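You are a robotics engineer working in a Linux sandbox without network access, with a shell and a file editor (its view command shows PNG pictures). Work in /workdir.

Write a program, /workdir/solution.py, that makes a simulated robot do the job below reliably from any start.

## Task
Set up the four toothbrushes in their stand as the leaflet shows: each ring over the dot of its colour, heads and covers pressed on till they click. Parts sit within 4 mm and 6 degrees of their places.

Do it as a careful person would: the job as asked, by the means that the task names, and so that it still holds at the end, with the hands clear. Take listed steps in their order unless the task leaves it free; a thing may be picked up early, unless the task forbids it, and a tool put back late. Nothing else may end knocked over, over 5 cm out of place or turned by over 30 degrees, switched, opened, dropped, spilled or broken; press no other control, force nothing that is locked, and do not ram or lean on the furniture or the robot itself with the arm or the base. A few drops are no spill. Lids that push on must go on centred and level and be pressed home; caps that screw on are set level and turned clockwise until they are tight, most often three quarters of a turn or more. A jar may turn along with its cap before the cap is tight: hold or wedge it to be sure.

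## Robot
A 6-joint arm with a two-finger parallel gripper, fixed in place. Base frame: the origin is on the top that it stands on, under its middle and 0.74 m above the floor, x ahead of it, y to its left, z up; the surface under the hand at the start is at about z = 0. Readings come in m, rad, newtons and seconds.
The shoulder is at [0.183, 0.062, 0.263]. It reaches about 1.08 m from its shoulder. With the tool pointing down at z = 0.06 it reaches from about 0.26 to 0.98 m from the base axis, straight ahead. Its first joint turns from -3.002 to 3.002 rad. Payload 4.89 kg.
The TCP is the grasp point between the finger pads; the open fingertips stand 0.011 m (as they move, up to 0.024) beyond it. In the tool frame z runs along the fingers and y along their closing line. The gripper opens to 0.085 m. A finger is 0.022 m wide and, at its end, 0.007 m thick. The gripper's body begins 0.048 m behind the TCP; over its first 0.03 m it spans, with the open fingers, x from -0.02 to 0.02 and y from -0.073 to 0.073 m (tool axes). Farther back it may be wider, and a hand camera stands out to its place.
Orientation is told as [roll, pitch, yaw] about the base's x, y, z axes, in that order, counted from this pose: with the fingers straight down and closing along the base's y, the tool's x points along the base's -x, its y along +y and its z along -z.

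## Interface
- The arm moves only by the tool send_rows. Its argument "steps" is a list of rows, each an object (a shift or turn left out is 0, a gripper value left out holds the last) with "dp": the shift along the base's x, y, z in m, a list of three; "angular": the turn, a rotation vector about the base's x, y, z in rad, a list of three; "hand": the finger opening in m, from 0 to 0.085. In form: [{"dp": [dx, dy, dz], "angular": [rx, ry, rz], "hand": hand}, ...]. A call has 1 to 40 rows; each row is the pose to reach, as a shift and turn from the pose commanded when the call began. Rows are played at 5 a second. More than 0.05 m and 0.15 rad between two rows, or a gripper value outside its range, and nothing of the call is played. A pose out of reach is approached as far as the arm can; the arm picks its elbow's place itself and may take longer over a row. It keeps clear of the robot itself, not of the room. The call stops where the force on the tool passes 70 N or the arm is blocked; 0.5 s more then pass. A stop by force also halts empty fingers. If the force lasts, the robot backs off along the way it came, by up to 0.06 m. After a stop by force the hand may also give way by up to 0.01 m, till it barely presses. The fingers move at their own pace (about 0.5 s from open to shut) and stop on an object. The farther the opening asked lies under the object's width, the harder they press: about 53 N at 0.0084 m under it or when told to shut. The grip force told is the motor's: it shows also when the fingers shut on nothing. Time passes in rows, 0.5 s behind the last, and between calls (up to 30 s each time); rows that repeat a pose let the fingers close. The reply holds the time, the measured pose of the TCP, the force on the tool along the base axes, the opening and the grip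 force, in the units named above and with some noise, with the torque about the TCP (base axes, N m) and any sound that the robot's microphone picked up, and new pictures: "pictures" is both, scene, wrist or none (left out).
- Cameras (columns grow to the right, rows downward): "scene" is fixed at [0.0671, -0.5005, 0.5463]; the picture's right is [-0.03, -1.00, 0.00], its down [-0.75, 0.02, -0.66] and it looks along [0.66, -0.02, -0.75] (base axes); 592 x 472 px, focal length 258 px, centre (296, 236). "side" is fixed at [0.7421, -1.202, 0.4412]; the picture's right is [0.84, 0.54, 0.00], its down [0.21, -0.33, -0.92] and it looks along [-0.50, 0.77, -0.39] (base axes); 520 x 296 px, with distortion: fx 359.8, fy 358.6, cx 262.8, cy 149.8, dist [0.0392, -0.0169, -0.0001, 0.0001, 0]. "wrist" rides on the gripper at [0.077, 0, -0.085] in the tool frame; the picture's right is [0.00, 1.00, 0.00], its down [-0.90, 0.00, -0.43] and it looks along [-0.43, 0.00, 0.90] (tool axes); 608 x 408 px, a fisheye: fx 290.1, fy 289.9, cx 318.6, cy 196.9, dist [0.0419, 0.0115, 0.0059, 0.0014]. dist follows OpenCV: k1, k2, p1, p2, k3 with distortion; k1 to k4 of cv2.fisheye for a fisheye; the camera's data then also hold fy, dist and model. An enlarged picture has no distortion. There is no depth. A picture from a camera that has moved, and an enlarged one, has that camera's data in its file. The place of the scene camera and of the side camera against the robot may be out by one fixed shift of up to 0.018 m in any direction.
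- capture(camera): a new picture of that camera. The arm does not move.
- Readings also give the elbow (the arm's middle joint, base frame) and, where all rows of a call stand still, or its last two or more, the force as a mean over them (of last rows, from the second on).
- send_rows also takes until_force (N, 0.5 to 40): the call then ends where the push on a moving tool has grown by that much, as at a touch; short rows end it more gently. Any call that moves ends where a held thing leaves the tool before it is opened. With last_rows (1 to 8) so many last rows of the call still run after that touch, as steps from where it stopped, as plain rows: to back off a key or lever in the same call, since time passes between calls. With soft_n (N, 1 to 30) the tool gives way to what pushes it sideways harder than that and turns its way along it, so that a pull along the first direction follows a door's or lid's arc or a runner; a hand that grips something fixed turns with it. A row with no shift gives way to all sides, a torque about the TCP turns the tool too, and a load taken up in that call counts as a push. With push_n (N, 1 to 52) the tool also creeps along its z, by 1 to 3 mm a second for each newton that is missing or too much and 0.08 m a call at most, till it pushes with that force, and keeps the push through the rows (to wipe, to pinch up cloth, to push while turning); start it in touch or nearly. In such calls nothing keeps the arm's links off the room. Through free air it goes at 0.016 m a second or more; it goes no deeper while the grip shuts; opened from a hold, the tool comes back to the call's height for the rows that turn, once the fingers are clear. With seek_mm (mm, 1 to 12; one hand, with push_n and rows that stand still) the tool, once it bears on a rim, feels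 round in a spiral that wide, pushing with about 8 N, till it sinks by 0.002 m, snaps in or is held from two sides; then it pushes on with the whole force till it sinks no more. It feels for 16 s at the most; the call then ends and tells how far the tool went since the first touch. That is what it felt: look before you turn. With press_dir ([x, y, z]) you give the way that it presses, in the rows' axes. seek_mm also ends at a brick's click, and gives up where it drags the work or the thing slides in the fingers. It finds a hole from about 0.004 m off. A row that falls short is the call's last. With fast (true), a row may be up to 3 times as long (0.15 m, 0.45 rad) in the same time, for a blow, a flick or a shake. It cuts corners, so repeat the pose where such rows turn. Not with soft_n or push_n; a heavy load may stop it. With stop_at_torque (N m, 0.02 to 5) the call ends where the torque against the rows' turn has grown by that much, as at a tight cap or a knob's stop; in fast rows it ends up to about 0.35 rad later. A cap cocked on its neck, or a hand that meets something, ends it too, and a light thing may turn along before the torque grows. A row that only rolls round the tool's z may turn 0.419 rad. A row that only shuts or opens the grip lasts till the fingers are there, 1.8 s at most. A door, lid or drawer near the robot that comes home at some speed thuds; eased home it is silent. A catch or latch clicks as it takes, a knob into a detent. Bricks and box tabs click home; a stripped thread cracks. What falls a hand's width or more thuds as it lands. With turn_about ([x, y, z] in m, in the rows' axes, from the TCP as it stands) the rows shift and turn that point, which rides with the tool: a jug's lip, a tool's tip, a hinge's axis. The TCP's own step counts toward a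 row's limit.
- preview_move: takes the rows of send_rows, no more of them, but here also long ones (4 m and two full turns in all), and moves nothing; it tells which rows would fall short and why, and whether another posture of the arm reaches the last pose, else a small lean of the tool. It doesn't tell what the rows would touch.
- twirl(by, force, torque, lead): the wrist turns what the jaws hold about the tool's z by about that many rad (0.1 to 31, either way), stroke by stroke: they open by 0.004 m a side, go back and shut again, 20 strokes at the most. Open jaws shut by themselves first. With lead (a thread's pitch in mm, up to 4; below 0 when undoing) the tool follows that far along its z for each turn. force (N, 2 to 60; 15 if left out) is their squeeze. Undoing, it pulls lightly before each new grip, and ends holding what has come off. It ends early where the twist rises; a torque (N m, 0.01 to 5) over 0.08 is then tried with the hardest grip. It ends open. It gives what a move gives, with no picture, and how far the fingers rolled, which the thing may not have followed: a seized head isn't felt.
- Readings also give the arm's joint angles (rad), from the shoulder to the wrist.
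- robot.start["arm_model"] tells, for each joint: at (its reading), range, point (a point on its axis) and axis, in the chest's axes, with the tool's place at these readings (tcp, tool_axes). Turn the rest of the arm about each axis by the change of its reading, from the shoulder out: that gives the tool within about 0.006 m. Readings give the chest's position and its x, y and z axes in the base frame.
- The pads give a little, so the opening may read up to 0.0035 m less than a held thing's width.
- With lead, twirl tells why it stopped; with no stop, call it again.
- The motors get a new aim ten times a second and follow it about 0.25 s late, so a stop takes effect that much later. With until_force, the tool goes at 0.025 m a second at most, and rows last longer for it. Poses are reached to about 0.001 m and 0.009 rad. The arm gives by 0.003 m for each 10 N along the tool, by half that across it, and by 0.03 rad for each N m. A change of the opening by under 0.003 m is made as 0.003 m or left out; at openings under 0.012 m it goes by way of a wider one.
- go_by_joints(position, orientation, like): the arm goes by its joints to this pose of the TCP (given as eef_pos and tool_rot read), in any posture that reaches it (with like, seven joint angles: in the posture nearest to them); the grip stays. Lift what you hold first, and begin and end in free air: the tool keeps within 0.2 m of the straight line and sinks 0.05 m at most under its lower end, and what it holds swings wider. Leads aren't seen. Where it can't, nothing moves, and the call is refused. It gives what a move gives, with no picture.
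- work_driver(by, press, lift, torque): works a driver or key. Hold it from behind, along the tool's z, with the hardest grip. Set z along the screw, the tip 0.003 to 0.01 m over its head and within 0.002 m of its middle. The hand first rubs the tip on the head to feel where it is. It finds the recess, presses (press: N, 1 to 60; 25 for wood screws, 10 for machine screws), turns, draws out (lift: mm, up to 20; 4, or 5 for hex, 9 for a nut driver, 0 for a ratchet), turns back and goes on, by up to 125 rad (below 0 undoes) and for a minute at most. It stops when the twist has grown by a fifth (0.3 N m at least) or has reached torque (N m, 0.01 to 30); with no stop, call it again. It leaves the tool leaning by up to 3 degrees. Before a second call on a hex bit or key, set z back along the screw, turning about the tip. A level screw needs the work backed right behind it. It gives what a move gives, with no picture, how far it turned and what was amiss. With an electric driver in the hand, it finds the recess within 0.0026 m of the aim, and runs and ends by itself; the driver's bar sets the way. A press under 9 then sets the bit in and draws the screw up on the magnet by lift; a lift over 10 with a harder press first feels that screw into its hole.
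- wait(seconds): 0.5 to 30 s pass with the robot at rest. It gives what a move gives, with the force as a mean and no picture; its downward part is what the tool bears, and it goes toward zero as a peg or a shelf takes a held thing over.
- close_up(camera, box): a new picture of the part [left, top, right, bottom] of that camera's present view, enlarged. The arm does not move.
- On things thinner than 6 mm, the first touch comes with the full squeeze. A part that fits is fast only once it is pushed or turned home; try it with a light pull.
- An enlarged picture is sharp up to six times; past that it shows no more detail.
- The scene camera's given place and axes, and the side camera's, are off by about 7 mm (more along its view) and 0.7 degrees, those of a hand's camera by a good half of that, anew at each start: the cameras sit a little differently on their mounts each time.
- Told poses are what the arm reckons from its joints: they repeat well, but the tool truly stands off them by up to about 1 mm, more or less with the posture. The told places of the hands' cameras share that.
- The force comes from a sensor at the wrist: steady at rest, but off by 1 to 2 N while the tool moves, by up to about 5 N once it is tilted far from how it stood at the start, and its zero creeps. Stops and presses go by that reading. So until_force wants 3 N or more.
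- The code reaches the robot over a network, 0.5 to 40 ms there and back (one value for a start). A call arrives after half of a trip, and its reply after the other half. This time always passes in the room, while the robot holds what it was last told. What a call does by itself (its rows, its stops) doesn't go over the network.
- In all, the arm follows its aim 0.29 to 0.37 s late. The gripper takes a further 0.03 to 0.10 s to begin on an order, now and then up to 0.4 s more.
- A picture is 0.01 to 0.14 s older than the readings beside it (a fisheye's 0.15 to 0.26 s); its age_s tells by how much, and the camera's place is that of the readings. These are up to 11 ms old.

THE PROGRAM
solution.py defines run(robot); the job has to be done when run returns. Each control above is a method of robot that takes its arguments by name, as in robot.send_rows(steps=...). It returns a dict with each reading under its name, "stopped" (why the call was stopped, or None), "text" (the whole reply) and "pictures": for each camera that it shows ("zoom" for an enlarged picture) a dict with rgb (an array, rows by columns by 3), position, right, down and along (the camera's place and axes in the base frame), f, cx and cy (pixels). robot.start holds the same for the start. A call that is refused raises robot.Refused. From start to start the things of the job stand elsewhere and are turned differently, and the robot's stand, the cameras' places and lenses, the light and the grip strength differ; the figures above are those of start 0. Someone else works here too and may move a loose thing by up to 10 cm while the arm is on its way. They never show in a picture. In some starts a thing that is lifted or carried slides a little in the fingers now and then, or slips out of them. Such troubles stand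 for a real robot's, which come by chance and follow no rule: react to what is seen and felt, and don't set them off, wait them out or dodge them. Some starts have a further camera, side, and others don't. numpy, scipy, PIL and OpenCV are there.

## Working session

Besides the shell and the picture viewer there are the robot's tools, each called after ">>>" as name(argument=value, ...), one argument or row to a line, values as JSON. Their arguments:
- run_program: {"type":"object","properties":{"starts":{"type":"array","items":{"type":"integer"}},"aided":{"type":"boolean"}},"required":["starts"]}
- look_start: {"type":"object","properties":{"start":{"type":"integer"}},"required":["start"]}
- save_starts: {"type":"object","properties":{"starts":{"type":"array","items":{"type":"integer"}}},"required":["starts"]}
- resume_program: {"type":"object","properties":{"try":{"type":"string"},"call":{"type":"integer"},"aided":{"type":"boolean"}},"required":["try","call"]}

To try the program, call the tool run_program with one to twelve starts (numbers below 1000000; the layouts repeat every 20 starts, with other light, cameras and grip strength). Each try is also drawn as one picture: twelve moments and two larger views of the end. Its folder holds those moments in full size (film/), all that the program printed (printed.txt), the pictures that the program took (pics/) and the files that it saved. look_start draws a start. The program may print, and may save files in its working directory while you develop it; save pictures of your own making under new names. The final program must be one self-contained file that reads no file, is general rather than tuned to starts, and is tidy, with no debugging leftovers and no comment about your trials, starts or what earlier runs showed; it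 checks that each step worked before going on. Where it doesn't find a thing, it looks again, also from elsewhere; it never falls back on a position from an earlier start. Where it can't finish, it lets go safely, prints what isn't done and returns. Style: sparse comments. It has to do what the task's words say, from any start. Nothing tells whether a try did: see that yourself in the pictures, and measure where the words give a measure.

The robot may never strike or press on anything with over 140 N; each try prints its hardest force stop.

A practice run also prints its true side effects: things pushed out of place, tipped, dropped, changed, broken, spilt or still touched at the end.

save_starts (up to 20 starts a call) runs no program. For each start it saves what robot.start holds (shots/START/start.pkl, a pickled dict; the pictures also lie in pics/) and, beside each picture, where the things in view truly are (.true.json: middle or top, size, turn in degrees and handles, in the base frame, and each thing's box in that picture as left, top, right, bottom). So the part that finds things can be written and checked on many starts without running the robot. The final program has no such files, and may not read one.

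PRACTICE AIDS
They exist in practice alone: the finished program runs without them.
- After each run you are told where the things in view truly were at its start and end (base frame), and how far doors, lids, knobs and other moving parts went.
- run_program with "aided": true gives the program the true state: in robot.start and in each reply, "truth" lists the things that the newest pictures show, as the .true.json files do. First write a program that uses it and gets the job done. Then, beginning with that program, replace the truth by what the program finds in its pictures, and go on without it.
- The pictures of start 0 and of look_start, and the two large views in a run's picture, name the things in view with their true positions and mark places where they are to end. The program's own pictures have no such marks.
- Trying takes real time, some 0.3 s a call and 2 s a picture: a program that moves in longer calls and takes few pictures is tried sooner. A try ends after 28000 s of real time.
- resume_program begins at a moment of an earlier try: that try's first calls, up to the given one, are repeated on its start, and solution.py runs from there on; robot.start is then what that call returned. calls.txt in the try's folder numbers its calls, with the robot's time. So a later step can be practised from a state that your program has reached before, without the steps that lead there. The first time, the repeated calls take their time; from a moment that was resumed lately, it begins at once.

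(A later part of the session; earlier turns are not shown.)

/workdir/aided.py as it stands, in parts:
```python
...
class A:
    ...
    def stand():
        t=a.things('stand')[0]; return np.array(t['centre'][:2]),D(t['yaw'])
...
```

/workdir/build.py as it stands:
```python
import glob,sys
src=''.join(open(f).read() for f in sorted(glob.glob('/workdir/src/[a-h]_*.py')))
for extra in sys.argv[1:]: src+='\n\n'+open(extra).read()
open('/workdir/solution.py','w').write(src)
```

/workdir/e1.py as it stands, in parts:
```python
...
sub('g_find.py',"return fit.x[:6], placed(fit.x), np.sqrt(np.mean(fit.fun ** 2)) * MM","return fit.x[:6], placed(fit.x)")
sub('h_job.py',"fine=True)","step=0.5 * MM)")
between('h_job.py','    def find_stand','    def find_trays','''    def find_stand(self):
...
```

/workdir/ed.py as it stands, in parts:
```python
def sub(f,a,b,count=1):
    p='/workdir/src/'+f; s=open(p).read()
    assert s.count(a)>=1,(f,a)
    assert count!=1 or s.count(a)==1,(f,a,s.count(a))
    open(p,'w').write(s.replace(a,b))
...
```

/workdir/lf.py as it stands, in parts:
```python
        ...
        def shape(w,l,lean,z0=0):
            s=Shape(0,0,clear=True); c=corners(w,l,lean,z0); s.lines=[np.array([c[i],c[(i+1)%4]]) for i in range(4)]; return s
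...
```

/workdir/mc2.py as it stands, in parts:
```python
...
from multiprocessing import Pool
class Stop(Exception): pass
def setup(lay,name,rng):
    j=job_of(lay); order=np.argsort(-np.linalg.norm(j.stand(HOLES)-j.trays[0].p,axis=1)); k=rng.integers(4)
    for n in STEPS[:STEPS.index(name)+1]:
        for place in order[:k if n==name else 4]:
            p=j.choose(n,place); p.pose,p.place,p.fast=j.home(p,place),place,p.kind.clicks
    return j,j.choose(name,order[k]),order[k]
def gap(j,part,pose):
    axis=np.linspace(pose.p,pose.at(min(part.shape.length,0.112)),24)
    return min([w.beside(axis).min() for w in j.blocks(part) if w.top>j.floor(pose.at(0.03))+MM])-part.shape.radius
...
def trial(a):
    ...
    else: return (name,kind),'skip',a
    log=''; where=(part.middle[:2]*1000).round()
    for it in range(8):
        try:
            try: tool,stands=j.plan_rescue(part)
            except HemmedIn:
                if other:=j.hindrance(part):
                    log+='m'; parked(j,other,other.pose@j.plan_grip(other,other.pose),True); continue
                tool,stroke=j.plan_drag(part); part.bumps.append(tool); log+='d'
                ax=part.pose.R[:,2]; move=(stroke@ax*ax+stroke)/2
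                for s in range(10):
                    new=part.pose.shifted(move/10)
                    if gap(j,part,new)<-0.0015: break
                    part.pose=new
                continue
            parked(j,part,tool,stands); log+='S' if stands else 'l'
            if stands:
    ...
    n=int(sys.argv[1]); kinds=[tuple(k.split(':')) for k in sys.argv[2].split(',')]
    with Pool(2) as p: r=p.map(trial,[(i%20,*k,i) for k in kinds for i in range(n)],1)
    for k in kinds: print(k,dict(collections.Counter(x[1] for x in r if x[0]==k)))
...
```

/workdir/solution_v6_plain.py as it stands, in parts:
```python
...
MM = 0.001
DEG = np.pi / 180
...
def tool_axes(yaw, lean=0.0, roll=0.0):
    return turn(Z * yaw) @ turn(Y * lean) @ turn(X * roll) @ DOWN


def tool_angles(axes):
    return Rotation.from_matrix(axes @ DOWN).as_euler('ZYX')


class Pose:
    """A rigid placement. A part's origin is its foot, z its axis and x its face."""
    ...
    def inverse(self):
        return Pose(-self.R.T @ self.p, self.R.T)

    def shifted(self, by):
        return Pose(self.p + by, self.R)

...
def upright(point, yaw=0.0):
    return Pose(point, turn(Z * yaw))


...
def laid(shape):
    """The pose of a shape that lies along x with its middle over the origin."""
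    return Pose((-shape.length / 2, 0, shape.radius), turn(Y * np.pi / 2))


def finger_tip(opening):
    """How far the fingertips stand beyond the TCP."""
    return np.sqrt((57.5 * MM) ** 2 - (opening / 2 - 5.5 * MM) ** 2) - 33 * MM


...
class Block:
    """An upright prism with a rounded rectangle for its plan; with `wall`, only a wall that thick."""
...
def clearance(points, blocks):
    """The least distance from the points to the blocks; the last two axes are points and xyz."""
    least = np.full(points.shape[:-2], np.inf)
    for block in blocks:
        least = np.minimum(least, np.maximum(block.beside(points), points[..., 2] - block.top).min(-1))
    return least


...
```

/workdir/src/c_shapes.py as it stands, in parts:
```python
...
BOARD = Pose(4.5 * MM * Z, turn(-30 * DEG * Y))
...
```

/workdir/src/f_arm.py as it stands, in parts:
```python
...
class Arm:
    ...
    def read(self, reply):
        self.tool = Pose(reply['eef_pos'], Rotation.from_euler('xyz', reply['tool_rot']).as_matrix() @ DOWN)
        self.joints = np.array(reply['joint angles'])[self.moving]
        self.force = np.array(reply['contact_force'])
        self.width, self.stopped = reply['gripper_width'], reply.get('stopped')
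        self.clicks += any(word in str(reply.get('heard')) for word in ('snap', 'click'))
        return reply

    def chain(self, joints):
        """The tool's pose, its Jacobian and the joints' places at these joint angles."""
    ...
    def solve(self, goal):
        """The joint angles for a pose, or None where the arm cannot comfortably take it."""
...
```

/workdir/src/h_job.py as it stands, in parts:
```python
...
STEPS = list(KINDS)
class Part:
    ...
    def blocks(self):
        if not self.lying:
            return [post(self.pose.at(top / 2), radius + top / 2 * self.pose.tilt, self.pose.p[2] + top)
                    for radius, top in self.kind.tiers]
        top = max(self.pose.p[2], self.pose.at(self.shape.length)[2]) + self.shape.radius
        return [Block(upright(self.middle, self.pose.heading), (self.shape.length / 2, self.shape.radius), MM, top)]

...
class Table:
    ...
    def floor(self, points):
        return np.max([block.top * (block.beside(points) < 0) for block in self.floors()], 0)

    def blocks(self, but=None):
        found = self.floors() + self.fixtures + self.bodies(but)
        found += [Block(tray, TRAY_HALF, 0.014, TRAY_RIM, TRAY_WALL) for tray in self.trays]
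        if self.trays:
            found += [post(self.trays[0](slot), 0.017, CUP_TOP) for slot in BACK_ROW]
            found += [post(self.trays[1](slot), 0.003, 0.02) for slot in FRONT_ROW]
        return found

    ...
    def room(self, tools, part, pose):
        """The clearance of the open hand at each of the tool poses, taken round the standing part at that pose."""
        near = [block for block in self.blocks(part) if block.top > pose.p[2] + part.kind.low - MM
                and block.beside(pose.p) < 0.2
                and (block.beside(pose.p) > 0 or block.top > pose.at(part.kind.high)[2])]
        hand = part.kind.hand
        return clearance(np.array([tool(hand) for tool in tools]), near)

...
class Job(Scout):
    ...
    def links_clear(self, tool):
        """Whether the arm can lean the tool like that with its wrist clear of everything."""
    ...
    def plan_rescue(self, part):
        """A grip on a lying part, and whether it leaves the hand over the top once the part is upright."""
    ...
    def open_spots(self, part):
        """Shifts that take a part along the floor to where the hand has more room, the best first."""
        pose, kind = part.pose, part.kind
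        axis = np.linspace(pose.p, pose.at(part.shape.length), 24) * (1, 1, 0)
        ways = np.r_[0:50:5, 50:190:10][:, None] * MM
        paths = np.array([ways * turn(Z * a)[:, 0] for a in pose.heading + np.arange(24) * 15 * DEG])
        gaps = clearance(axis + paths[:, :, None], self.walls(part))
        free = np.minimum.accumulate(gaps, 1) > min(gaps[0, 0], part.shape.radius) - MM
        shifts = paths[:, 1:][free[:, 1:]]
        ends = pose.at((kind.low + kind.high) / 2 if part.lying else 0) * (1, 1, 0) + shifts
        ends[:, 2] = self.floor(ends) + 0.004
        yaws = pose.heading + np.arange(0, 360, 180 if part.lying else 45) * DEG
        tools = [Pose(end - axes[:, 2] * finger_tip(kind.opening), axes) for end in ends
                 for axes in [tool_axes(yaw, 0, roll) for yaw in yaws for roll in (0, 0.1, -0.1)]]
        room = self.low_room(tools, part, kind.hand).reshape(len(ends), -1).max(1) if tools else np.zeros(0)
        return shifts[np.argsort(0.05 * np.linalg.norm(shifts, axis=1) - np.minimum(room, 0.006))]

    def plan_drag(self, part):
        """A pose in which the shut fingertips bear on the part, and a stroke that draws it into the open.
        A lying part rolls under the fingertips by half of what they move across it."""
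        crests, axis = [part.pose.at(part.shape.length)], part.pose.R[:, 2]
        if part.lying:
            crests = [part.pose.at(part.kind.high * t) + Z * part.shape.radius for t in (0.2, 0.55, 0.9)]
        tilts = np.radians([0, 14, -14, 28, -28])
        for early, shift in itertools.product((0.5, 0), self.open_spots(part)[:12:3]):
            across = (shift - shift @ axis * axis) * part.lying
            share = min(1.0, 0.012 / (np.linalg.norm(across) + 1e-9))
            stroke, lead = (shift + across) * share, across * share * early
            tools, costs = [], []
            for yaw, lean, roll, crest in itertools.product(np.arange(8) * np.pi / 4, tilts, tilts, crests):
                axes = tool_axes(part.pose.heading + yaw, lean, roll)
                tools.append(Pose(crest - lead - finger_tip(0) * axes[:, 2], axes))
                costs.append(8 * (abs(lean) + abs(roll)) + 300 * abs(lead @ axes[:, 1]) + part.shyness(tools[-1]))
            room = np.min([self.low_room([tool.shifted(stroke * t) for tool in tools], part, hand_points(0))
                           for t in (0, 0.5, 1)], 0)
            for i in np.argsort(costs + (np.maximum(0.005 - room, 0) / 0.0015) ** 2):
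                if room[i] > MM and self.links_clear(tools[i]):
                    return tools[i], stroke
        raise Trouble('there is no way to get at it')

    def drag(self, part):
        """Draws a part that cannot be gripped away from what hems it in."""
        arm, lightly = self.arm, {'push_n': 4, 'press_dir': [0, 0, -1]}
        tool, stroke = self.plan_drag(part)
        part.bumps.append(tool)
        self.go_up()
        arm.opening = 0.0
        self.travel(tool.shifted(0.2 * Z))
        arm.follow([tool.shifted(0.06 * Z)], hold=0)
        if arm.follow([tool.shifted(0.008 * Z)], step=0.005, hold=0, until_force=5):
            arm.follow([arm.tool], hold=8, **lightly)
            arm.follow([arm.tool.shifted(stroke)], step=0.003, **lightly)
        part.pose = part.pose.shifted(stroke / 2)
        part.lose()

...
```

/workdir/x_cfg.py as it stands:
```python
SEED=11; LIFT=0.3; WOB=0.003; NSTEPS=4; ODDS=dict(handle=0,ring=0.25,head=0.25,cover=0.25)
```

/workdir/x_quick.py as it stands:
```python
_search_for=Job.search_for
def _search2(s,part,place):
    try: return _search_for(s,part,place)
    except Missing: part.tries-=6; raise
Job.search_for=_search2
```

>>> run_program(
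  starts=[0,2,10,13,16],
  aided=true,
)

```text
start 0: the program ran to its end; ended at 928 s after 529 calls; force stops 0; side effects: none; picture: runs/054_start0/film.png
truly, at the start (base frame, m): toothbrush stand middle [0.351, -0.481, 0.018], turned -157.0 degrees; toothbrush handle middle [0.247, -0.88, 0.078], turned 90.0 degrees; blue marker ring middle [0.409, -0.815, 0.004], turned 111.0 degrees; toothbrush handle middle [0.247, -0.82, 0.078], turned 90.0 degrees; pink marker ring middle [0.323, -0.88, 0.008], turned 90.0 degrees; toothbrush handle middle [0.247, -0.76, 0.078], turned 90.0 degrees; green marker ring middle [0.323, -0.7, 0.008], turned 90.0 degrees; toothbrush handle middle [0.247, -0.7, 0.078], turned 90.0 degrees; orange marker ring middle [0.348, -0.815, 0.008], turned -17.0 degrees; sonic brush head middle [0.324, -0.3, 0.037], turned 90.0 degrees; travel cover middle [0.247, -0.3, 0.047], turned 90.0 degrees; sonic brush head middle [0.324, -0.24, 0.037], turned 90.0 degrees; travel cover middle [0.247, -0.24, 0.047], turned 90.0 degrees; sonic brush head middle [0.324, -0.18, 0.037], turned 90.0 degrees; travel cover middle [0.247, -0.18, 0.047], turned 90.0 degrees; sonic brush head middle [0.324, -0.12, 0.037], turned 90.0 degrees
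truly, at the end (base frame, m): toothbrush stand middle [0.351, -0.481, 0.018], turned -157.0 degrees; toothbrush handle middle [0.267, -0.515, 0.082], turned -158.0 degrees; blue marker ring middle [0.435, -0.447, 0.13], turned -124.0 degrees; toothbrush handle middle [0.323, -0.492, 0.082], turned -158.0 degrees; pink marker ring middle [0.38, -0.468, 0.13], turned -137.0 degrees; toothbrush handle middle [0.379, -0.469, 0.082], turned -157.0 degrees; green marker ring middle [0.324, -0.492, 0.13], turned -10.0 degrees; toothbrush handle middle [0.435, -0.446, 0.082], turned -158.0 degrees; orange marker ring middle [0.268, -0.515, 0.13], turned 95.0 degrees; sonic brush head middle [0.434, -0.446, 0.168], turned -158.0 degrees; travel cover middle [0.435, -0.446, 0.163], turned 122.0 degrees; sonic brush head middle [0.379, -0.468, 0.168], turned -158.0 degrees; travel cover middle [0.379, -0.469, 0.163], turned 112.0 degrees; sonic brush head middle [0.323, -0.492, 0.168], turned -157.0 degrees; travel cover middle [0.323, -0.492, 0.163], turned 172.0 degrees; sonic brush head middle [0.267, -0.515, 0.168], turned -157.0 degrees
real 1014 s, cpu 138 s, pictures 133

start 2: the program ran to its end; ended at 2215 s after 874 calls; force stops 0; side effects: none; picture: runs/054_start2/film.png
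truly, at the start (base frame, m): toothbrush stand middle [0.328, -0.578, 0.018], turned -4.0 degrees; toothbrush handle middle [0.297, -0.88, 0.078], turned 90.0 degrees; blue marker ring middle [0.393, -0.742, 0.008], turned 119.0 degrees; toothbrush handle middle [0.297, -0.82, 0.078], turned 90.0 degrees; pink marker ring middle [0.373, -0.88, 0.008], turned 90.0 degrees; toothbrush handle middle [0.297, -0.76, 0.078], turned 90.0 degrees; green marker ring middle [0.373, -0.7, 0.008], turned 90.0 degrees; toothbrush handle middle [0.297, -0.7, 0.078], turned 90.0 degrees; orange marker ring middle [0.373, -0.82, 0.008], turned 90.0 degrees; sonic brush head middle [0.374, -0.3, 0.037], turned 90.0 degrees; travel cover middle [0.297, -0.3, 0.047], turned 90.0 degrees; sonic brush head middle [0.374, -0.24, 0.037], turned 90.0 degrees; travel cover middle [0.297, -0.24, 0.047], turned 90.0 degrees; sonic brush head middle [0.374, -0.18, 0.037], turned 90.0 degrees; travel cover middle [0.297, -0.18, 0.047], turned 90.0 degrees; sonic brush head middle [0.374, -0.12, 0.037], turned 90.0 degrees
truly, at the end (base frame, m): toothbrush stand middle [0.328, -0.578, 0.018], turned -4.0 degrees; toothbrush handle middle [0.358, -0.58, 0.082], turned -4.0 degrees; blue marker ring middle [0.239, -0.572, 0.13], turned -47.0 degrees; toothbrush handle middle [0.298, -0.576, 0.082], turned -4.0 degrees; pink marker ring middle [0.298, -0.577, 0.13], turned 55.0 degrees; toothbrush handle middle [0.419, -0.584, 0.082], turned -5.0 degrees; green marker ring middle [0.358, -0.58, 0.13], turned 36.0 degrees; toothbrush handle middle [0.239, -0.571, 0.082], turned -4.0 degrees; orange marker ring middle [0.419, -0.584, 0.13], turned -145.0 degrees; sonic brush head middle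 [0.239, -0.572, 0.168], turned -4.0 degrees; travel cover middle [0.239, -0.571, 0.163], turned -55.0 degrees; sonic brush head middle [0.419, -0.585, 0.168], turned -4.0 degrees; travel cover middle [0.419, -0.584, 0.163], turned -84.0 degrees; sonic brush head middle [0.255, -0.501, 0.006], turned 64.0 degrees; travel cover middle [0.358, -0.58, 0.163], turned -103.0 degrees; sonic brush head middle [0.358, -0.581, 0.168], turned -4.0 degrees
The head of the pink brush is not done: there is no way to take hold of it.
The cover of the pink brush is not done: it was not put on.
real 2088 s, cpu 464 s, pictures 220

start 10: the program ran to its end; ended at 1007 s after 552 calls; force stops 0; side effects: none; picture: runs/054_start10/film.png
truly, at the start (base frame, m): toothbrush stand middle [0.324, -0.51, 0.018], turned 97.0 degrees; toothbrush handle middle [0.297, -0.88, 0.078], turned 90.0 degrees; blue marker ring middle [0.396, -0.755, 0.008], turned 163.0 degrees; toothbrush handle middle [0.297, -0.82, 0.078], turned 90.0 degrees; pink marker ring middle [0.373, -0.88, 0.008], turned 90.0 degrees; toothbrush handle middle [0.297, -0.76, 0.078], turned 90.0 degrees; green marker ring middle [0.373, -0.7, 0.008], turned 90.0 degrees; toothbrush handle middle [0.297, -0.7, 0.078], turned 90.0 degrees; orange marker ring middle [0.373, -0.82, 0.008], turned 90.0 degrees; sonic brush head middle [0.374, -0.3, 0.037], turned 90.0 degrees; travel cover middle [0.297, -0.3, 0.047], turned 90.0 degrees; sonic brush head middle [0.374, -0.24, 0.037], turned 90.0 degrees; travel cover middle [0.297, -0.24, 0.047], turned 90.0 degrees; sonic brush head middle [0.374, -0.18, 0.037], turned 90.0 degrees; travel cover middle [0.297, -0.18, 0.047], turned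 90.0 degrees; sonic brush head middle [0.374, -0.12, 0.037], turned 90.0 degrees
truly, at the end (base frame, m): toothbrush stand middle [0.324, -0.51, 0.018], turned 97.0 degrees; toothbrush handle middle [0.335, -0.599, 0.082], turned 97.0 degrees; blue marker ring middle [0.335, -0.599, 0.13], turned 141.0 degrees; toothbrush handle middle [0.328, -0.539, 0.082], turned 98.0 degrees; pink marker ring middle [0.328, -0.539, 0.13], turned 57.0 degrees; toothbrush handle middle [0.319, -0.48, 0.082], turned 97.0 degrees; green marker ring middle [0.32, -0.48, 0.13], turned 77.0 degrees; toothbrush handle middle [0.312, -0.421, 0.082], turned 97.0 degrees; orange marker ring middle [0.312, -0.421, 0.13], turned 98.0 degrees; sonic brush head middle [0.313, -0.421, 0.168], turned 97.0 degrees; travel cover middle [0.312, -0.421, 0.163], turned 137.0 degrees; sonic brush head middle [0.329, -0.539, 0.168], turned 97.0 degrees; travel cover middle [0.319, -0.48, 0.163], turned 96.0 degrees; sonic brush head middle [0.32, -0.48, 0.168], turned 97.0 degrees; travel cover middle [0.328, -0.539, 0.163], turned 7.0 degrees; sonic brush head middle [0.336, -0.599, 0.168], turned 98.0 degrees
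real 1023 s, cpu 139 s, pictures 135

start 13: the program ran to its end; ended at 866 s after 485 calls; force stops 0; side effects: none; picture: runs/054_start13/film.png
truly, at the start (base frame, m): toothbrush stand middle [0.353, -0.544, 0.018], turned 61.0 degrees; toothbrush handle middle [0.247, -0.93, 0.078], turned 90.0 degrees; blue marker ring middle [0.301, -0.837, 0.008], turned 124.0 degrees; toothbrush handle middle [0.247, -0.87, 0.078], turned 90.0 degrees; pink marker ring middle [0.323, -0.93, 0.008], turned 90.0 degrees; toothbrush handle middle [0.247, -0.81, 0.078], turned 90.0 degrees; green marker ring middle [0.323, -0.75, 0.008], turned 90.0 degrees; toothbrush handle middle [0.247, -0.75, 0.078], turned 90.0 degrees; orange marker ring middle [0.404, -0.768, 0.004], turned -126.0 degrees; sonic brush head middle [0.335, -0.355, 0.037], turned 95.0 degrees; travel cover middle [0.259, -0.362, 0.047], turned 95.0 degrees; sonic brush head middle [0.33, -0.295, 0.037], turned 95.0 degrees; travel cover middle [0.253, -0.302, 0.047], turned 95.0 degrees; sonic brush head middle [0.324, -0.235, 0.037], turned 95.0 degrees; travel cover middle [0.248, -0.242, 0.047], turned 95.0 degrees; sonic brush head middle [0.319, -0.176, 0.037], turned 95.0 degrees
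truly, at the end (base frame, m): toothbrush stand middle [0.353, -0.544, 0.018], turned 61.0 degrees; toothbrush handle middle [0.31, -0.624, 0.082], turned 60.0 degrees; blue marker ring middle [0.309, -0.623, 0.13], turned 137.0 degrees; toothbrush handle middle [0.338, -0.571, 0.082], turned 60.0 degrees; pink marker ring middle [0.339, -0.571, 0.13], turned 111.0 degrees; toothbrush handle middle [0.368, -0.517, 0.082], turned 60.0 degrees; green marker ring middle [0.367, -0.517, 0.13], turned 102.0 degrees; toothbrush handle middle [0.396, -0.466, 0.082], turned 60.0 degrees; orange marker ring middle [0.396, -0.466, 0.13], turned 176.0 degrees; sonic brush head middle [0.397, -0.466, 0.168], turned 61.0 degrees; travel cover middle [0.396, -0.466, 0.163], turned 102.0 degrees; sonic brush head middle [0.368, -0.518, 0.168], turned 61.0 degrees; travel cover middle [0.368, -0.517, 0.163], turned 61.0 degrees; sonic brush head middle [0.339, -0.571, 0.168], turned 61.0 degrees; travel cover middle [0.338, -0.571, 0.163], turned 61.0 degrees; sonic brush head middle [0.31, -0.624, 0.168], turned 61.0 degrees
real 897 s, cpu 114 s, pictures 123

start 16: the program ran to its end; ended at 894 s after 496 calls; force stops 0; side effects: none; picture: runs/054_start16/film.png
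truly, at the start (base frame, m): toothbrush stand middle [0.335, -0.499, 0.018], turned -58.0 degrees; toothbrush handle middle [0.301, -0.885, 0.078], turned 92.0 degrees; blue marker ring middle [0.425, -0.806, 0.004], turned -82.0 degrees; toothbrush handle middle [0.299, -0.825, 0.078], turned 92.0 degrees; pink marker ring middle [0.377, -0.882, 0.008], turned 92.0 degrees; toothbrush handle middle [0.296, -0.765, 0.078], turned 92.0 degrees; green marker ring middle [0.37, -0.702, 0.008], turned 92.0 degrees; toothbrush handle middle [0.294, -0.705, 0.078], turned 92.0 degrees; orange marker ring middle [0.453, -0.765, 0.004], turned 176.0 degrees; sonic brush head middle [0.374, -0.3, 0.037], turned 90.0 degrees; travel cover middle [0.297, -0.3, 0.047], turned 90.0 degrees; sonic brush head middle [0.374, -0.24, 0.037], turned 90.0 degrees; travel cover middle [0.297, -0.24, 0.047], turned 90.0 degrees; sonic brush head middle [0.374, -0.18, 0.037], turned 90.0 degrees; travel cover middle [0.297, -0.18, 0.047], turned 90.0 degrees; sonic brush head middle [0.374, -0.12, 0.037], turned 90.0 degrees
truly, at the end (base frame, m): toothbrush stand middle [0.335, -0.499, 0.018], turned -58.0 degrees; toothbrush handle middle [0.384, -0.575, 0.082], turned -58.0 degrees; blue marker ring middle [0.288, -0.423, 0.13], turned 100.0 degrees; toothbrush handle middle [0.352, -0.524, 0.082], turned -58.0 degrees; pink marker ring middle [0.319, -0.472, 0.13], turned 5.0 degrees; toothbrush handle middle [0.319, -0.473, 0.082], turned -57.0 degrees; green marker ring middle [0.352, -0.524, 0.13], turned -179.0 degrees; toothbrush handle middle [0.288, -0.423, 0.082], turned -57.0 degrees; orange marker ring middle [0.384, -0.575, 0.13], turned 29.0 degrees; sonic brush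 head middle [0.287, -0.423, 0.168], turned -59.0 degrees; travel cover middle [0.288, -0.423, 0.163], turned -69.0 degrees; sonic brush head middle [0.319, -0.473, 0.168], turned -58.0 degrees; travel cover middle [0.319, -0.473, 0.163], turned -58.0 degrees; sonic brush head middle [0.351, -0.524, 0.168], turned -58.0 degrees; travel cover middle [0.352, -0.524, 0.163], turned -95.0 degrees; sonic brush head middle [0.383, -0.576, 0.168], turned -57.0 degrees
real 904 s, cpu 72 s, pictures 123
```

```bash
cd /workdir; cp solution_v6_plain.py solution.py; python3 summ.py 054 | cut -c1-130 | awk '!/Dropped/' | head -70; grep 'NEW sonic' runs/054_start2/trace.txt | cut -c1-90
```

```text
== 054_start0
128 [greenring 2] LET GO ring row 1 [ 322.9 -660.1   92.2]
224 [head 1] LET GO head row 2 [ 338.4 -302.6  137.9]
386 [cover 2] LET GO cover row 3 [ 246.7 -181.3  130.7]
436 [cover 3] LET GO cover row 7 [ 282.3 -351.9  217.7]
   greenring 2: fit_on×2 carry×2 review×1 search_for×1
   head 1: fit_on×2 carry×2 review×1 search_for×1
   cover 2: fit_on×2 review×1 search_for×1
   cover 3: fit_on×2 carry×2 review×1 search_for×1 stand_up×1 park×2
== 054_start2
119 [orangering 3] Trouble('it is not where it was')
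139 [orangering 3] LET GO ring row 2 [ 346.9 -676.3  107.3]
274 [head 1] LET GO head row 12 [ 304.2 -549.2  215. ]
325 [head 1] HemmedIn('there is no way to take hold of it')
325 [head 1] HemmedIn('there is no way to take hold of it')
378 [head 1] HemmedIn('there is no way to take hold of it')
378 [head 1] HemmedIn('there is no way to take hold of it')
423 [head 1] HemmedIn('there is no way to take hold of it')
423 [head 1] HemmedIn('there is no way to take hold of it')
477 [head 1] HemmedIn('there is no way to take hold of it')
477 [head 1] HemmedIn('there is no way to take hold of it')
503 [head 1] HemmedIn('there is no way to take hold of it')
503 [head 1] HemmedIn('there is no way to take hold of it')
527 [head 1] HemmedIn('there is no way to take hold of it')
527 [head 1] HemmedIn('there is no way to take hold of it')
550 [head 1] HemmedIn('there is no way to take hold of it')
550 [head 1] HemmedIn('there is no way to take hold of it')
576 [head 1] HemmedIn('there is no way to take hold of it')
576 [head 1] HemmedIn('there is no way to take hold of it')
600 [head 1] HemmedIn('there is no way to take hold of it')
600 [head 1] HemmedIn('there is no way to take hold of it')
624 [head 1] HemmedIn('there is no way to take hold of it')
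624 [head 1] HemmedIn('there is no way to take hold of it')
647 [head 1] HemmedIn('there is no way to take hold of it')
647 [head 1] HemmedIn('there is no way to take hold of it')
674 [head 2] LET GO head row 5 [ 371.9 -157.6  260.7]
   orangering 3: fit_on×3 review×2 carry×2
   head 1: fit_on×12 review×12 search_for×11 stand_up×11 drag×11
   head 2: fit_on×2 carry×2 review×1 search_for×1 stand_up×1 park×2
== 054_start10
97 [orangering 3] LET GO ring row 2 [ 372.7 -822.7   70.2]
193 [head 3] LET GO head row 3 [ 337.6 -373.1  214.7]
240 [head 3] Trouble('the fingers met something on the way down')
256 [head 3] HemmedIn('there is no way to take hold of it')
286 [head 3] HemmedIn('there is no way to take hold of it')
342 [head 3] slid 0.0062
   orangering 3: fit_on×2 review×1
   head 3: fit_on×5 carry×2 review×4 search_for×1 stand_up×4 park×4
== 054_start13
88 [handle 0] Trouble('the arm could not get there')
191 [head 3] LET GO head row 4 [ 331.6 -354.7  108.5]
234 [head 3] HemmedIn('there is no way to take hold of it')
   handle 0: fit_on×2 review×1
   head 3: fit_on×3 review×2 search_for×1 stand_up×2 park×2
== 054_start16
135 [greenring 2] LET GO ring row 9 [ 363.8 -637.5  113. ]
240 [head 1] LET GO head row 17 [ 338.6 -389.9  176.4]
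407 [cover 2] LET GO cover row 3 [ 319.1 -317.6  199.1]
   greenring 2: fit_on×2 carry×2 review×1 search_for×1
   head 1: fit_on×2 carry×2 review×1 search_for×1
   cover 2: fit_on×2 carry×2 review×1 search_for×1
275       NEW sonic brush head [ 256. -501.    7.] 75.0 91
332       NEW sonic brush head [ 256. -489.    8.] -108.0 88
333     NEW sonic brush head [ 252. -504.    6.] 74.0 94
533       NEW sonic brush head [ 259. -492.    7.] 68.0 90
675       NEW sonic brush head [ 367. -165.   11.] -15.0 90
737        NEW sonic brush head [ 516. -153.    7.] -29.0 90
760        NEW sonic brush head [ 515. -154.   33.] 29.0 0
```

```bash
cd /workdir; T=runs/054_start2/trace.txt; awk '$1>=320 && $1<=333' $T | grep ' rows\|picture\|fit head\|> ' | cut -c1-130 | tail -28; awk '$1>=333 && $1<=650' $T | grep -A8 '> plan_drag' | grep ' rows' | cut -c1-90 | awk 'NR%6==4||NR%6==5||NR%6==0' | head -24; awk '$1>=275 && $1<=480' $T | grep '> examine\|> candidates h\|> locate_lying\|fit leaflet' | cut -c1-70 | uniq -c | head -40
```

```text
320       . 2 rows [ 227.5 -485.2  230.7] F [ 0.5  0.3 -0.3] w 85.0  
320      > candidates head ['', ''] [ 298.3 -576.3    0. ] True
320      > examine head
320       > locate_lying head
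321        . 12 rows [ 269.8 -488.5  150.6] F [0.6 0.3 0.3] w 85.0  
322        picture 86
323        . 21 rows [ 256.9 -510.5  224.9] F [ 1.  -0.7  0.4] w 85.0  
324        . 11 rows [ 251.2 -519.6  150.5] F [0.6 0.  0.8] w 85.0  
325        picture 87
325        fit head [ 287.6 -509.4    6.5] yaw -102.7 tilt 90.9 share 0.58 | err [-0.1 -0.1 -1. ] yaw -87.7 (tilt 91)
325     > stand_up head
325      > plan_rescue head
325    > recover head 1 there is no way to take hold of it
325     > make_room head
325      > hindrance head
325       > plan_rescue head
325      > drag head
325       > plan_drag head
326       . 3 rows [ 251.4 -519.5  230.7] F [ 0.5 -0.4  0.2] w 85.0  
327       . 21 rows [ 265.  -506.8  235.2] F [ 0.6  0.2 -0.3] w 0.0  
328       . 7 rows [ 267.4 -504.8  236.8] F [ 0.4  0.3 -0.2] w 0.0  
329       . 4 rows [ 267.9 -503.8   95.8] F [1.  0.7 0. ] w 0.0  
330       . 11 rows [ 267.8 -504.1   44.8] F [0.9 0.5 0.4] w 0.0  
331       . 9 rows [ 268.2 -504.    37.7] F [0.8 1.2 3. ] w 0.0  
332       . 11 rows [ 270.3 -480.3   35.3] F [1.5 0.6 5.6] w 0.0  
333     . 6 rows [ 270.2 -480.3  242.6] F [ 0.8  0.1 -0.4] w 0.0  
333     > review
382       . 4 rows [ 258.9 -507.5   95.2] F [ 0.6 -0.2 -0.2] w 0.0  
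383       . 11 rows [ 258.7 -507.9   43. ] F [ 1.   0.4 -0.2] w 0.0  
384       . 9 rows [ 258.6 -507.7   37. ] F [1.9 0.4 5.1] w 0.0  
426       . 19 rows [ 274.7 -496.9  236. ] F [0.9 0.2 0.1] w 0.0  
427       . 4 rows [ 274.8 -496.5   96.4] F [1.3 0.7 0.1] w 0.0  
428       . 11 rows [ 275.1 -496.6   43.6] F [1.3 0.5 0.2] w 0.0  
479       . 22 rows [ 262.3 -492.1  232.1] F [1.  0.2 0.8] w 0.0  
480       . 22 rows [ 278.9 -505.5  234.7] F [ 0.9  1.7 -0.3] w 0.0  
481       . 5 rows [ 280.6 -506.6  234.4] F [1.2 1.5 0. ] w 0.0  
504       . 3 rows [ 249.9 -509.4  231.1] F [0.4 0.  0.2] w 85.0  
505       . 27 rows [ 287.8 -510.7  233.3] F [1.5 2.5 0.9] w 0.0  
506       . 4 rows [ 287.9 -509.5   92.8] F [1.3 2.  1.2] w 0.0  
510     . 6 rows [ 299.  -488.5  242.2] F [1.3 2.1 0.2] w 0.0  
528       . 3 rows [ 252.4 -506.9  231.7] F [0.4 0.3 0.2] w 84.6  
529       . 21 rows [ 264.9 -501.3  232.2] F [ 0.7  1.3 -0.3] w 0.0  
533       . 10 rows [ 274.5 -479.3   31.2] F [1.4 1.7 1.3] w 0.0  
551       . 3 rows [ 249.8 -508.3  230.9] F [ 1.1 -1.1  0.7] w 85.0  
552       . 22 rows [ 280.3 -503.6  232.4] F [ 0.7  0.7 -0.2] w 0.0  
556       . 9 rows [ 294.4 -501.9   37.4] F [1.6 2.6 3.7] w 0.0  
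557       . 9 rows [ 296.5 -483.9   29.9] F [1.1 1.8 0.3] w 0.0  
577       . 3 rows [ 245.  -493.3  230.4] F [ 0.9 -0.4  0.7] w 84.6  
581       . 9 rows [ 293.7 -502.9   38.1] F [1.7 1.8 1.5] w 0.0  
582       . 9 rows [ 301.6 -484.4   33.8] F [2.2 1.6 1.1] w 0.0  
583     . 6 rows [ 301.7 -484.1  243.8] F [1.9 1.7 0.5] w 0.0  
      1 290      > examine head 1
      2 297       fit leaflet [ 129.4 -492.2    0. ] yaw -14.6 tilt 0.0 share 
      1 303      > candidates head ['', ''] [ 298.3 -576.3    0. ] False
      1 303      > examine head
      1 313      > examine head
      1 320      > candidates head ['', ''] [ 298.3 -576.3    0. ] True
      1 320      > examine head
      1 320       > locate_lying head
      1 345      > examine head
      1 345       > locate_lying head
      2 354       fit leaflet [ 129.5 -491.7    0. ] yaw -14.6 tilt 0.0 share 
      1 360      > candidates head ['', ''] [ 289.1 -497.4    0. ] False
      1 360      > examine head
      1 365      > examine head
      1 374      > candidates head ['', ''] [ 289.1 -497.4    0. ] True
      1 374      > examine head
      1 374       > locate_lying head
      1 398      > examine head
      1 398       > locate_lying head
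      2 406       fit leaflet [ 129.4 -491.9    0. ] yaw -14.6 tilt 0.0 share 
      1 412      > candidates head ['', ''] [ 286.6 -501.5    0. ] False
      1 412      > examine head
      1 418      > candidates head ['', ''] [ 286.6 -501.5    0. ] True
      1 418      > examine head
      1 418       > locate_lying head
      1 444      > examine head
      1 444       > locate_lying head
      2 452       fit leaflet [ 129.5 -491.4    0. ] yaw -14.5 tilt 0.0 share 
      1 458      > candidates head ['', ''] [ 286.8 -492.5    0. ] False
      1 458      > examine head
      1 466      > examine head
      1 473      > candidates head ['', ''] [ 286.8 -492.5    0. ] True
      1 473      > examine head
      1 473       > locate_lying head
```

```bash
cd /workdir; cat > /tmp/e.py <<'EOF'
from ed import *
sub('h_job.py','''        return shifts[np.argsort(0.05 * np.linalg.norm(shifts, axis=1) - np.minimum(room, 0.006))]
''','''        costs = 0.05 * np.linalg.norm(shifts, axis=1) - np.minimum(room, 0.006)
        if part.name == 'head':  # rolled aside, a head rocks back
            costs += 0.4 * np.linalg.norm(np.cross(shifts, pose.R[:, 2]), axis=1)
        return shifts[np.argsort(costs)]
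''')
sub('h_job.py','''        """A pose in which the shut fingertips bear on the part, and a stroke that draws it into the open.
        A lying part rolls under the fingertips by half of what they move across it."""
''','''        """A pose in which the shut fingertips bear on the part, their stroke, and the part's way into the open.
        A lying part rolls under the fingertips by half of what they move across it."""
''')
sub('h_job.py','''                           for t in (0, 0.5, 1)], 0)
''','''                           for t in np.linspace(0, 1, 3 + int(np.linalg.norm(stroke) / 0.03))], 0)
''')
sub('h_job.py','''                if room[i] > MM and self.links_clear(tools[i]):
                    return tools[i], stroke
''','''                if room[i] > MM and self.links_clear(tools[i]) and self.links_clear(tools[i].shifted(stroke)):
                    return tools[i], stroke, shift * share
''')
sub('h_job.py','''        tool, stroke = self.plan_drag(part)
''','''        tool, stroke, way = self.plan_drag(part)
''')
sub('h_job.py','part.pose.shifted(stroke / 2)','part.pose.shifted(way)')
EOF
./go.sh; cp solution_v6_plain.py solution.py; sed -i 's/tool,stroke=j.plan_drag/tool,stroke,_=j.plan_drag/' mc.py mc2.py
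cat > d2.py <<'EOF'
from mc2 import *
def one(a):
    lay,d=a; rng=np.random.default_rng(lay); j,part,place=setup(lay,'head',rng); r=part.shape.radius
    for _ in range(99):
        mid=j.stand((rng.choice([-1,1])*d,rng.uniform(-0.1,0.1),0)); mid[2]=0; part.pose=upright(mid,j.stand.yaw+np.pi/2+np.pi*rng.integers(2)+rng.normal(0,0.15))@laid(part.shape)
        if gap(j,part,part.pose)>0: break
    log='%d %s '%(lay,(j.stand.inverse()(mid)*1000).round()[:2]); t=time.time()
    for it in range(4):
        try: j.plan_rescue(part); return log+' OK %.0fs'%(time.time()-t)
        except HemmedIn: pass
        try: tool,stroke,way=j.plan_drag(part)
        except Trouble as e: return log+str(e)
        ax=part.pose.R[:,2]; part.bumps.append(tool); log+=' d(%.0f,%.0f)'%(way@ax*1000,np.linalg.norm(np.cross(way,ax))*1000); part.pose=part.pose.shifted(way@ax*ax*(1,1,0))
    return log+' STUCK'
if __name__=='__main__':
    with Pool(2) as p:
        for r in p.imap(one,[(l,d) for l,d in zip((2,4,5,7,9,11,12,15,17,19,2,6),(0.072,0.05,0.06,0.07,0.08,0.05,0.06,0.07,0.08,0.055,0.06,0.075))]): print(r,flush=True)
EOF
timeout 560 python3 d2.py
```

```text
built
2 [-72. -40.]  d(4,2) d(-4,4) d(4,2) d(-4,4) STUCK
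4 [50.  2.]  d(160,0) OK 11s
5 [60. 62.]  d(100,0) OK 11s
7 [70. 79.]  d(-30,0) OK 10s
9 [ 80. -43.]  OK 3s
11 [-50.  -0.]  d(7,12) d(3,12) d(3,12) d(7,12) STUCK
12 [-60.  89.]  d(45,12) d(20,0) d(5,0) d(5,1) STUCK
15 [70. 63.]  d(80,0) OK 10s
17 [ 80. -68.]  d(30,0) d(-4,3) d(5,1) d(-4,3) STUCK
19 [-55.  85.]  d(80,0) d(5,0) d(5,0) d(5,0) STUCK
2 [-60. -40.]  d(-60,0) d(5,0) d(-5,0) d(5,0) STUCK
6 [ 75. -31.]  d(7,12) d(120,0) OK 19s
```

```bash
cd /workdir; cat > /tmp/e.py <<'EOF'
from ed import *
sub('h_job.py','''        tools = [Pose(end - axes[:, 2] * finger_tip(kind.opening), axes) for end in ends
                 for axes in [tool_axes(yaw, 0, roll) for yaw in yaws for roll in (0, 0.1, -0.1)]]
''','''        tools = [Pose(end + Z * finger_tip(kind.opening), tool_axes(yaw)) for end in ends for yaw in yaws]
''')
sub('h_job.py',"ends[:, 2] = self.floor(ends) + 0.004","ends[:, 2] = self.floor(ends) + 0.0025")
sub('h_job.py',"np.minimum(room, 0.006)\n","np.minimum(room, 0.008)\n")
EOF
./go.sh; cp solution_v6_plain.py solution.py; timeout 560 python3 d2.py
```

```text
built
2 [-72. -40.]  d(-50,0) d(-5,0) d(5,0) d(-5,0) STUCK
4 [50.  2.]  d(170,0) OK 11s
5 [60. 62.]  d(110,0) OK 10s
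7 [70. 79.]  d(-45,0) OK 9s
9 [ 80. -43.]  OK 3s
11 [-50.  -0.]  d(-45,12)there is no way to get at it
12 [-60.  89.]  d(21,12) d(45,12) d(5,0) d(3,4) STUCK
15 [70. 63.]  d(100,0) OK 9s
17 [ 80. -68.]  d(-70,0) OK 9s
19 [-55.  85.]  d(90,0) d(5,0) d(5,0) d(5,0) STUCK
2 [-60. -40.]  d(-60,0) d(-5,0) d(5,0) d(-5,0) STUCK
6 [ 75. -31.]  d(140,0) OK 10s
```

```bash
cd /workdir; cat > d3.py <<'EOF'
from mc2 import *
for lay,d,move in ((2,0.072,-0.05),(19,0.055,0.09)):
    rng=np.random.default_rng(lay); j,part,place=setup(lay,'head',rng); r=part.shape.radius
    for _ in range(99):
        mid=j.stand((rng.choice([-1,1])*d,rng.uniform(-0.1,0.1),0)); mid[2]=0; part.pose=upright(mid,j.stand.yaw+np.pi/2+np.pi*rng.integers(2)+rng.normal(0,0.15))@laid(part.shape)
        if gap(j,part,part.pose)>0: break
    part.pose=part.pose.shifted(part.pose.R[:,2]*move); print(lay,part.middle*1000,j.stand.inverse()(part.middle)*1000,part.pose.heading/DEG)
    calls=[]; lc=j.links_clear
    def f(t):
        js=j.arm.solve(t); c=None
        if js is not None:
            pv=j.arm.chain(js)[2]; links=np.linspace(pv[2:5],pv[3:6],8).reshape(-1,3); c=(round(links[:,2].min(),3),round(float(clearance(links,j.blocks())),3),[round(float(clearance(links,[b])),3) for b in j.fixtures])
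        calls.append((np.round(tool_angles(t.R)/DEG).tolist(),js is not None,c,lc(t))); return calls[-1][-1]
    j.links_clear=f
    try: j.plan_rescue(part); print('ok')
    except HemmedIn: pass
    print(len(calls)); seen=set()
    for c in calls:
        if str(c[0]) not in seen: seen.add(str(c[0])); print('  ',c)
EOF
python3 d3.py | head -40
```

```text
2 [ 247.5  -482.25    6.6 ] [-89.9  -86.99   6.6 ] -24.982866526617304
60
   ([155.0, 0.0, 0.0], True, (np.float64(0.168), -0.027, [-0.027, 0.472]), np.False_)
   ([-25.0, 12.0, 0.0], True, (np.float64(0.167), 0.001, [0.001, 0.466]), np.False_)
   ([155.0, -12.0, 0.0], True, (np.float64(0.167), 0.001, [0.001, 0.466]), np.False_)
   ([155.0, 20.0, 0.0], True, (np.float64(0.162), -0.052, [-0.052, 0.492]), np.False_)
19 [ 229.89 -555.75    6.6 ] [-46.67 174.79   6.6 ] 177.68727426635934
111
   ([178.0, 22.0, 0.0], True, (np.float64(0.16), -0.041, [-0.041, 0.396]), np.False_)
   ([178.0, 0.0, 0.0], True, (np.float64(0.169), -0.024, [-0.024, 0.394]), np.False_)
   ([178.0, 12.0, 0.0], True, (np.float64(0.167), -0.031, [-0.031, 0.395]), np.False_)
   ([-2.0, 0.0, 0.0], True, (np.float64(0.169), -0.022, [-0.022, 0.394]), np.False_)
   ([178.0, -20.0, 0.0], True, (np.float64(0.163), 0.037, [0.039, 0.392]), np.False_)
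   ([-2.0, 20.0, 0.0], True, (np.float64(0.163), 0.037, [0.039, 0.392]), np.False_)
   ([-2.0, -12.0, 0.0], True, (np.float64(0.167), -0.032, [-0.032, 0.395]), np.False_)
```

```bash
cd /workdir; python3 - <<'EOF'
s=open('mc2.py').read()
s=s.replace("class Stop(Exception): pass","from mc import LEAF\nclass Stop(Exception): pass").replace("    for n in STEPS[:STEPS.index(name)+1]:","""    if lay in LEAF:
        g=LEAF[lay]; pose=upright((g[0]*MM,g[1]*MM,0),g[2]*DEG); j.fixtures[:1]=[Block(pose@upright(-0.45*X),(0.3,0.7),0.01,0.295),Block(pose@BOARD@upright(-0.07*X),(0.07,0.212),MM,0.275)]
    for n in STEPS[:STEPS.index(name)+1]:""").replace("(i%20,*k,i)","(list(LEAF)[i%12],*k,i)")
open('mc2.py','w').write(s)
s=open('d2.py').read().replace("(2,4,5,7,9,11,12,15,17,19,2,6)","(2,0,1,3,8,10,4,5,6,7,2,9)"); open('d2.py','w').write(s)
EOF
timeout 560 python3 d2.py
```

```text
2 [-72. -40.]  d(-50,0) OK 10s
0 [ 50. -46.]  d(-90,0) OK 11s
1 [60. 90.]  d(70,0) OK 10s
3 [-70. -53.]  d(-70,0) OK 9s
8 [-80.  97.]  OK 3s
10 [ 50. -58.]  d(45,12) d(21,12) d(3,12) d(7,12) STUCK
4 [60.  2.]  d(170,0) OK 11s
5 [70. 62.]  d(110,0) OK 9s
6 [ 80. -31.]  d(130,0) OK 10s
7 [55. 79.]  d(-50,0) OK 9s
2 [-60. -40.]  d(-60,0) OK 9s
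9 [ 75. -43.]  d(0,12) d(0,12) d(0,12) d(0,12) STUCK
```

```bash
cd /workdir; timeout 570 python3 mc.py 24 leaf,stand
```

```text
leaf Counter({'dS': 20, 'lS': 2, 'S': 1, 'dlS': 1})
stand Counter({'dS': 11, 'S': 4, 'dddlS': 3, 'dlS': 2, 'lS': 2, 'ddlS': 1, 'ddddS': 1})
```

```bash
cd /workdir; python3 build.py dbg.py x_cfg.py x_drop.py x_quick.py && python3 -c "import solution" && echo built
```

```text
built
```

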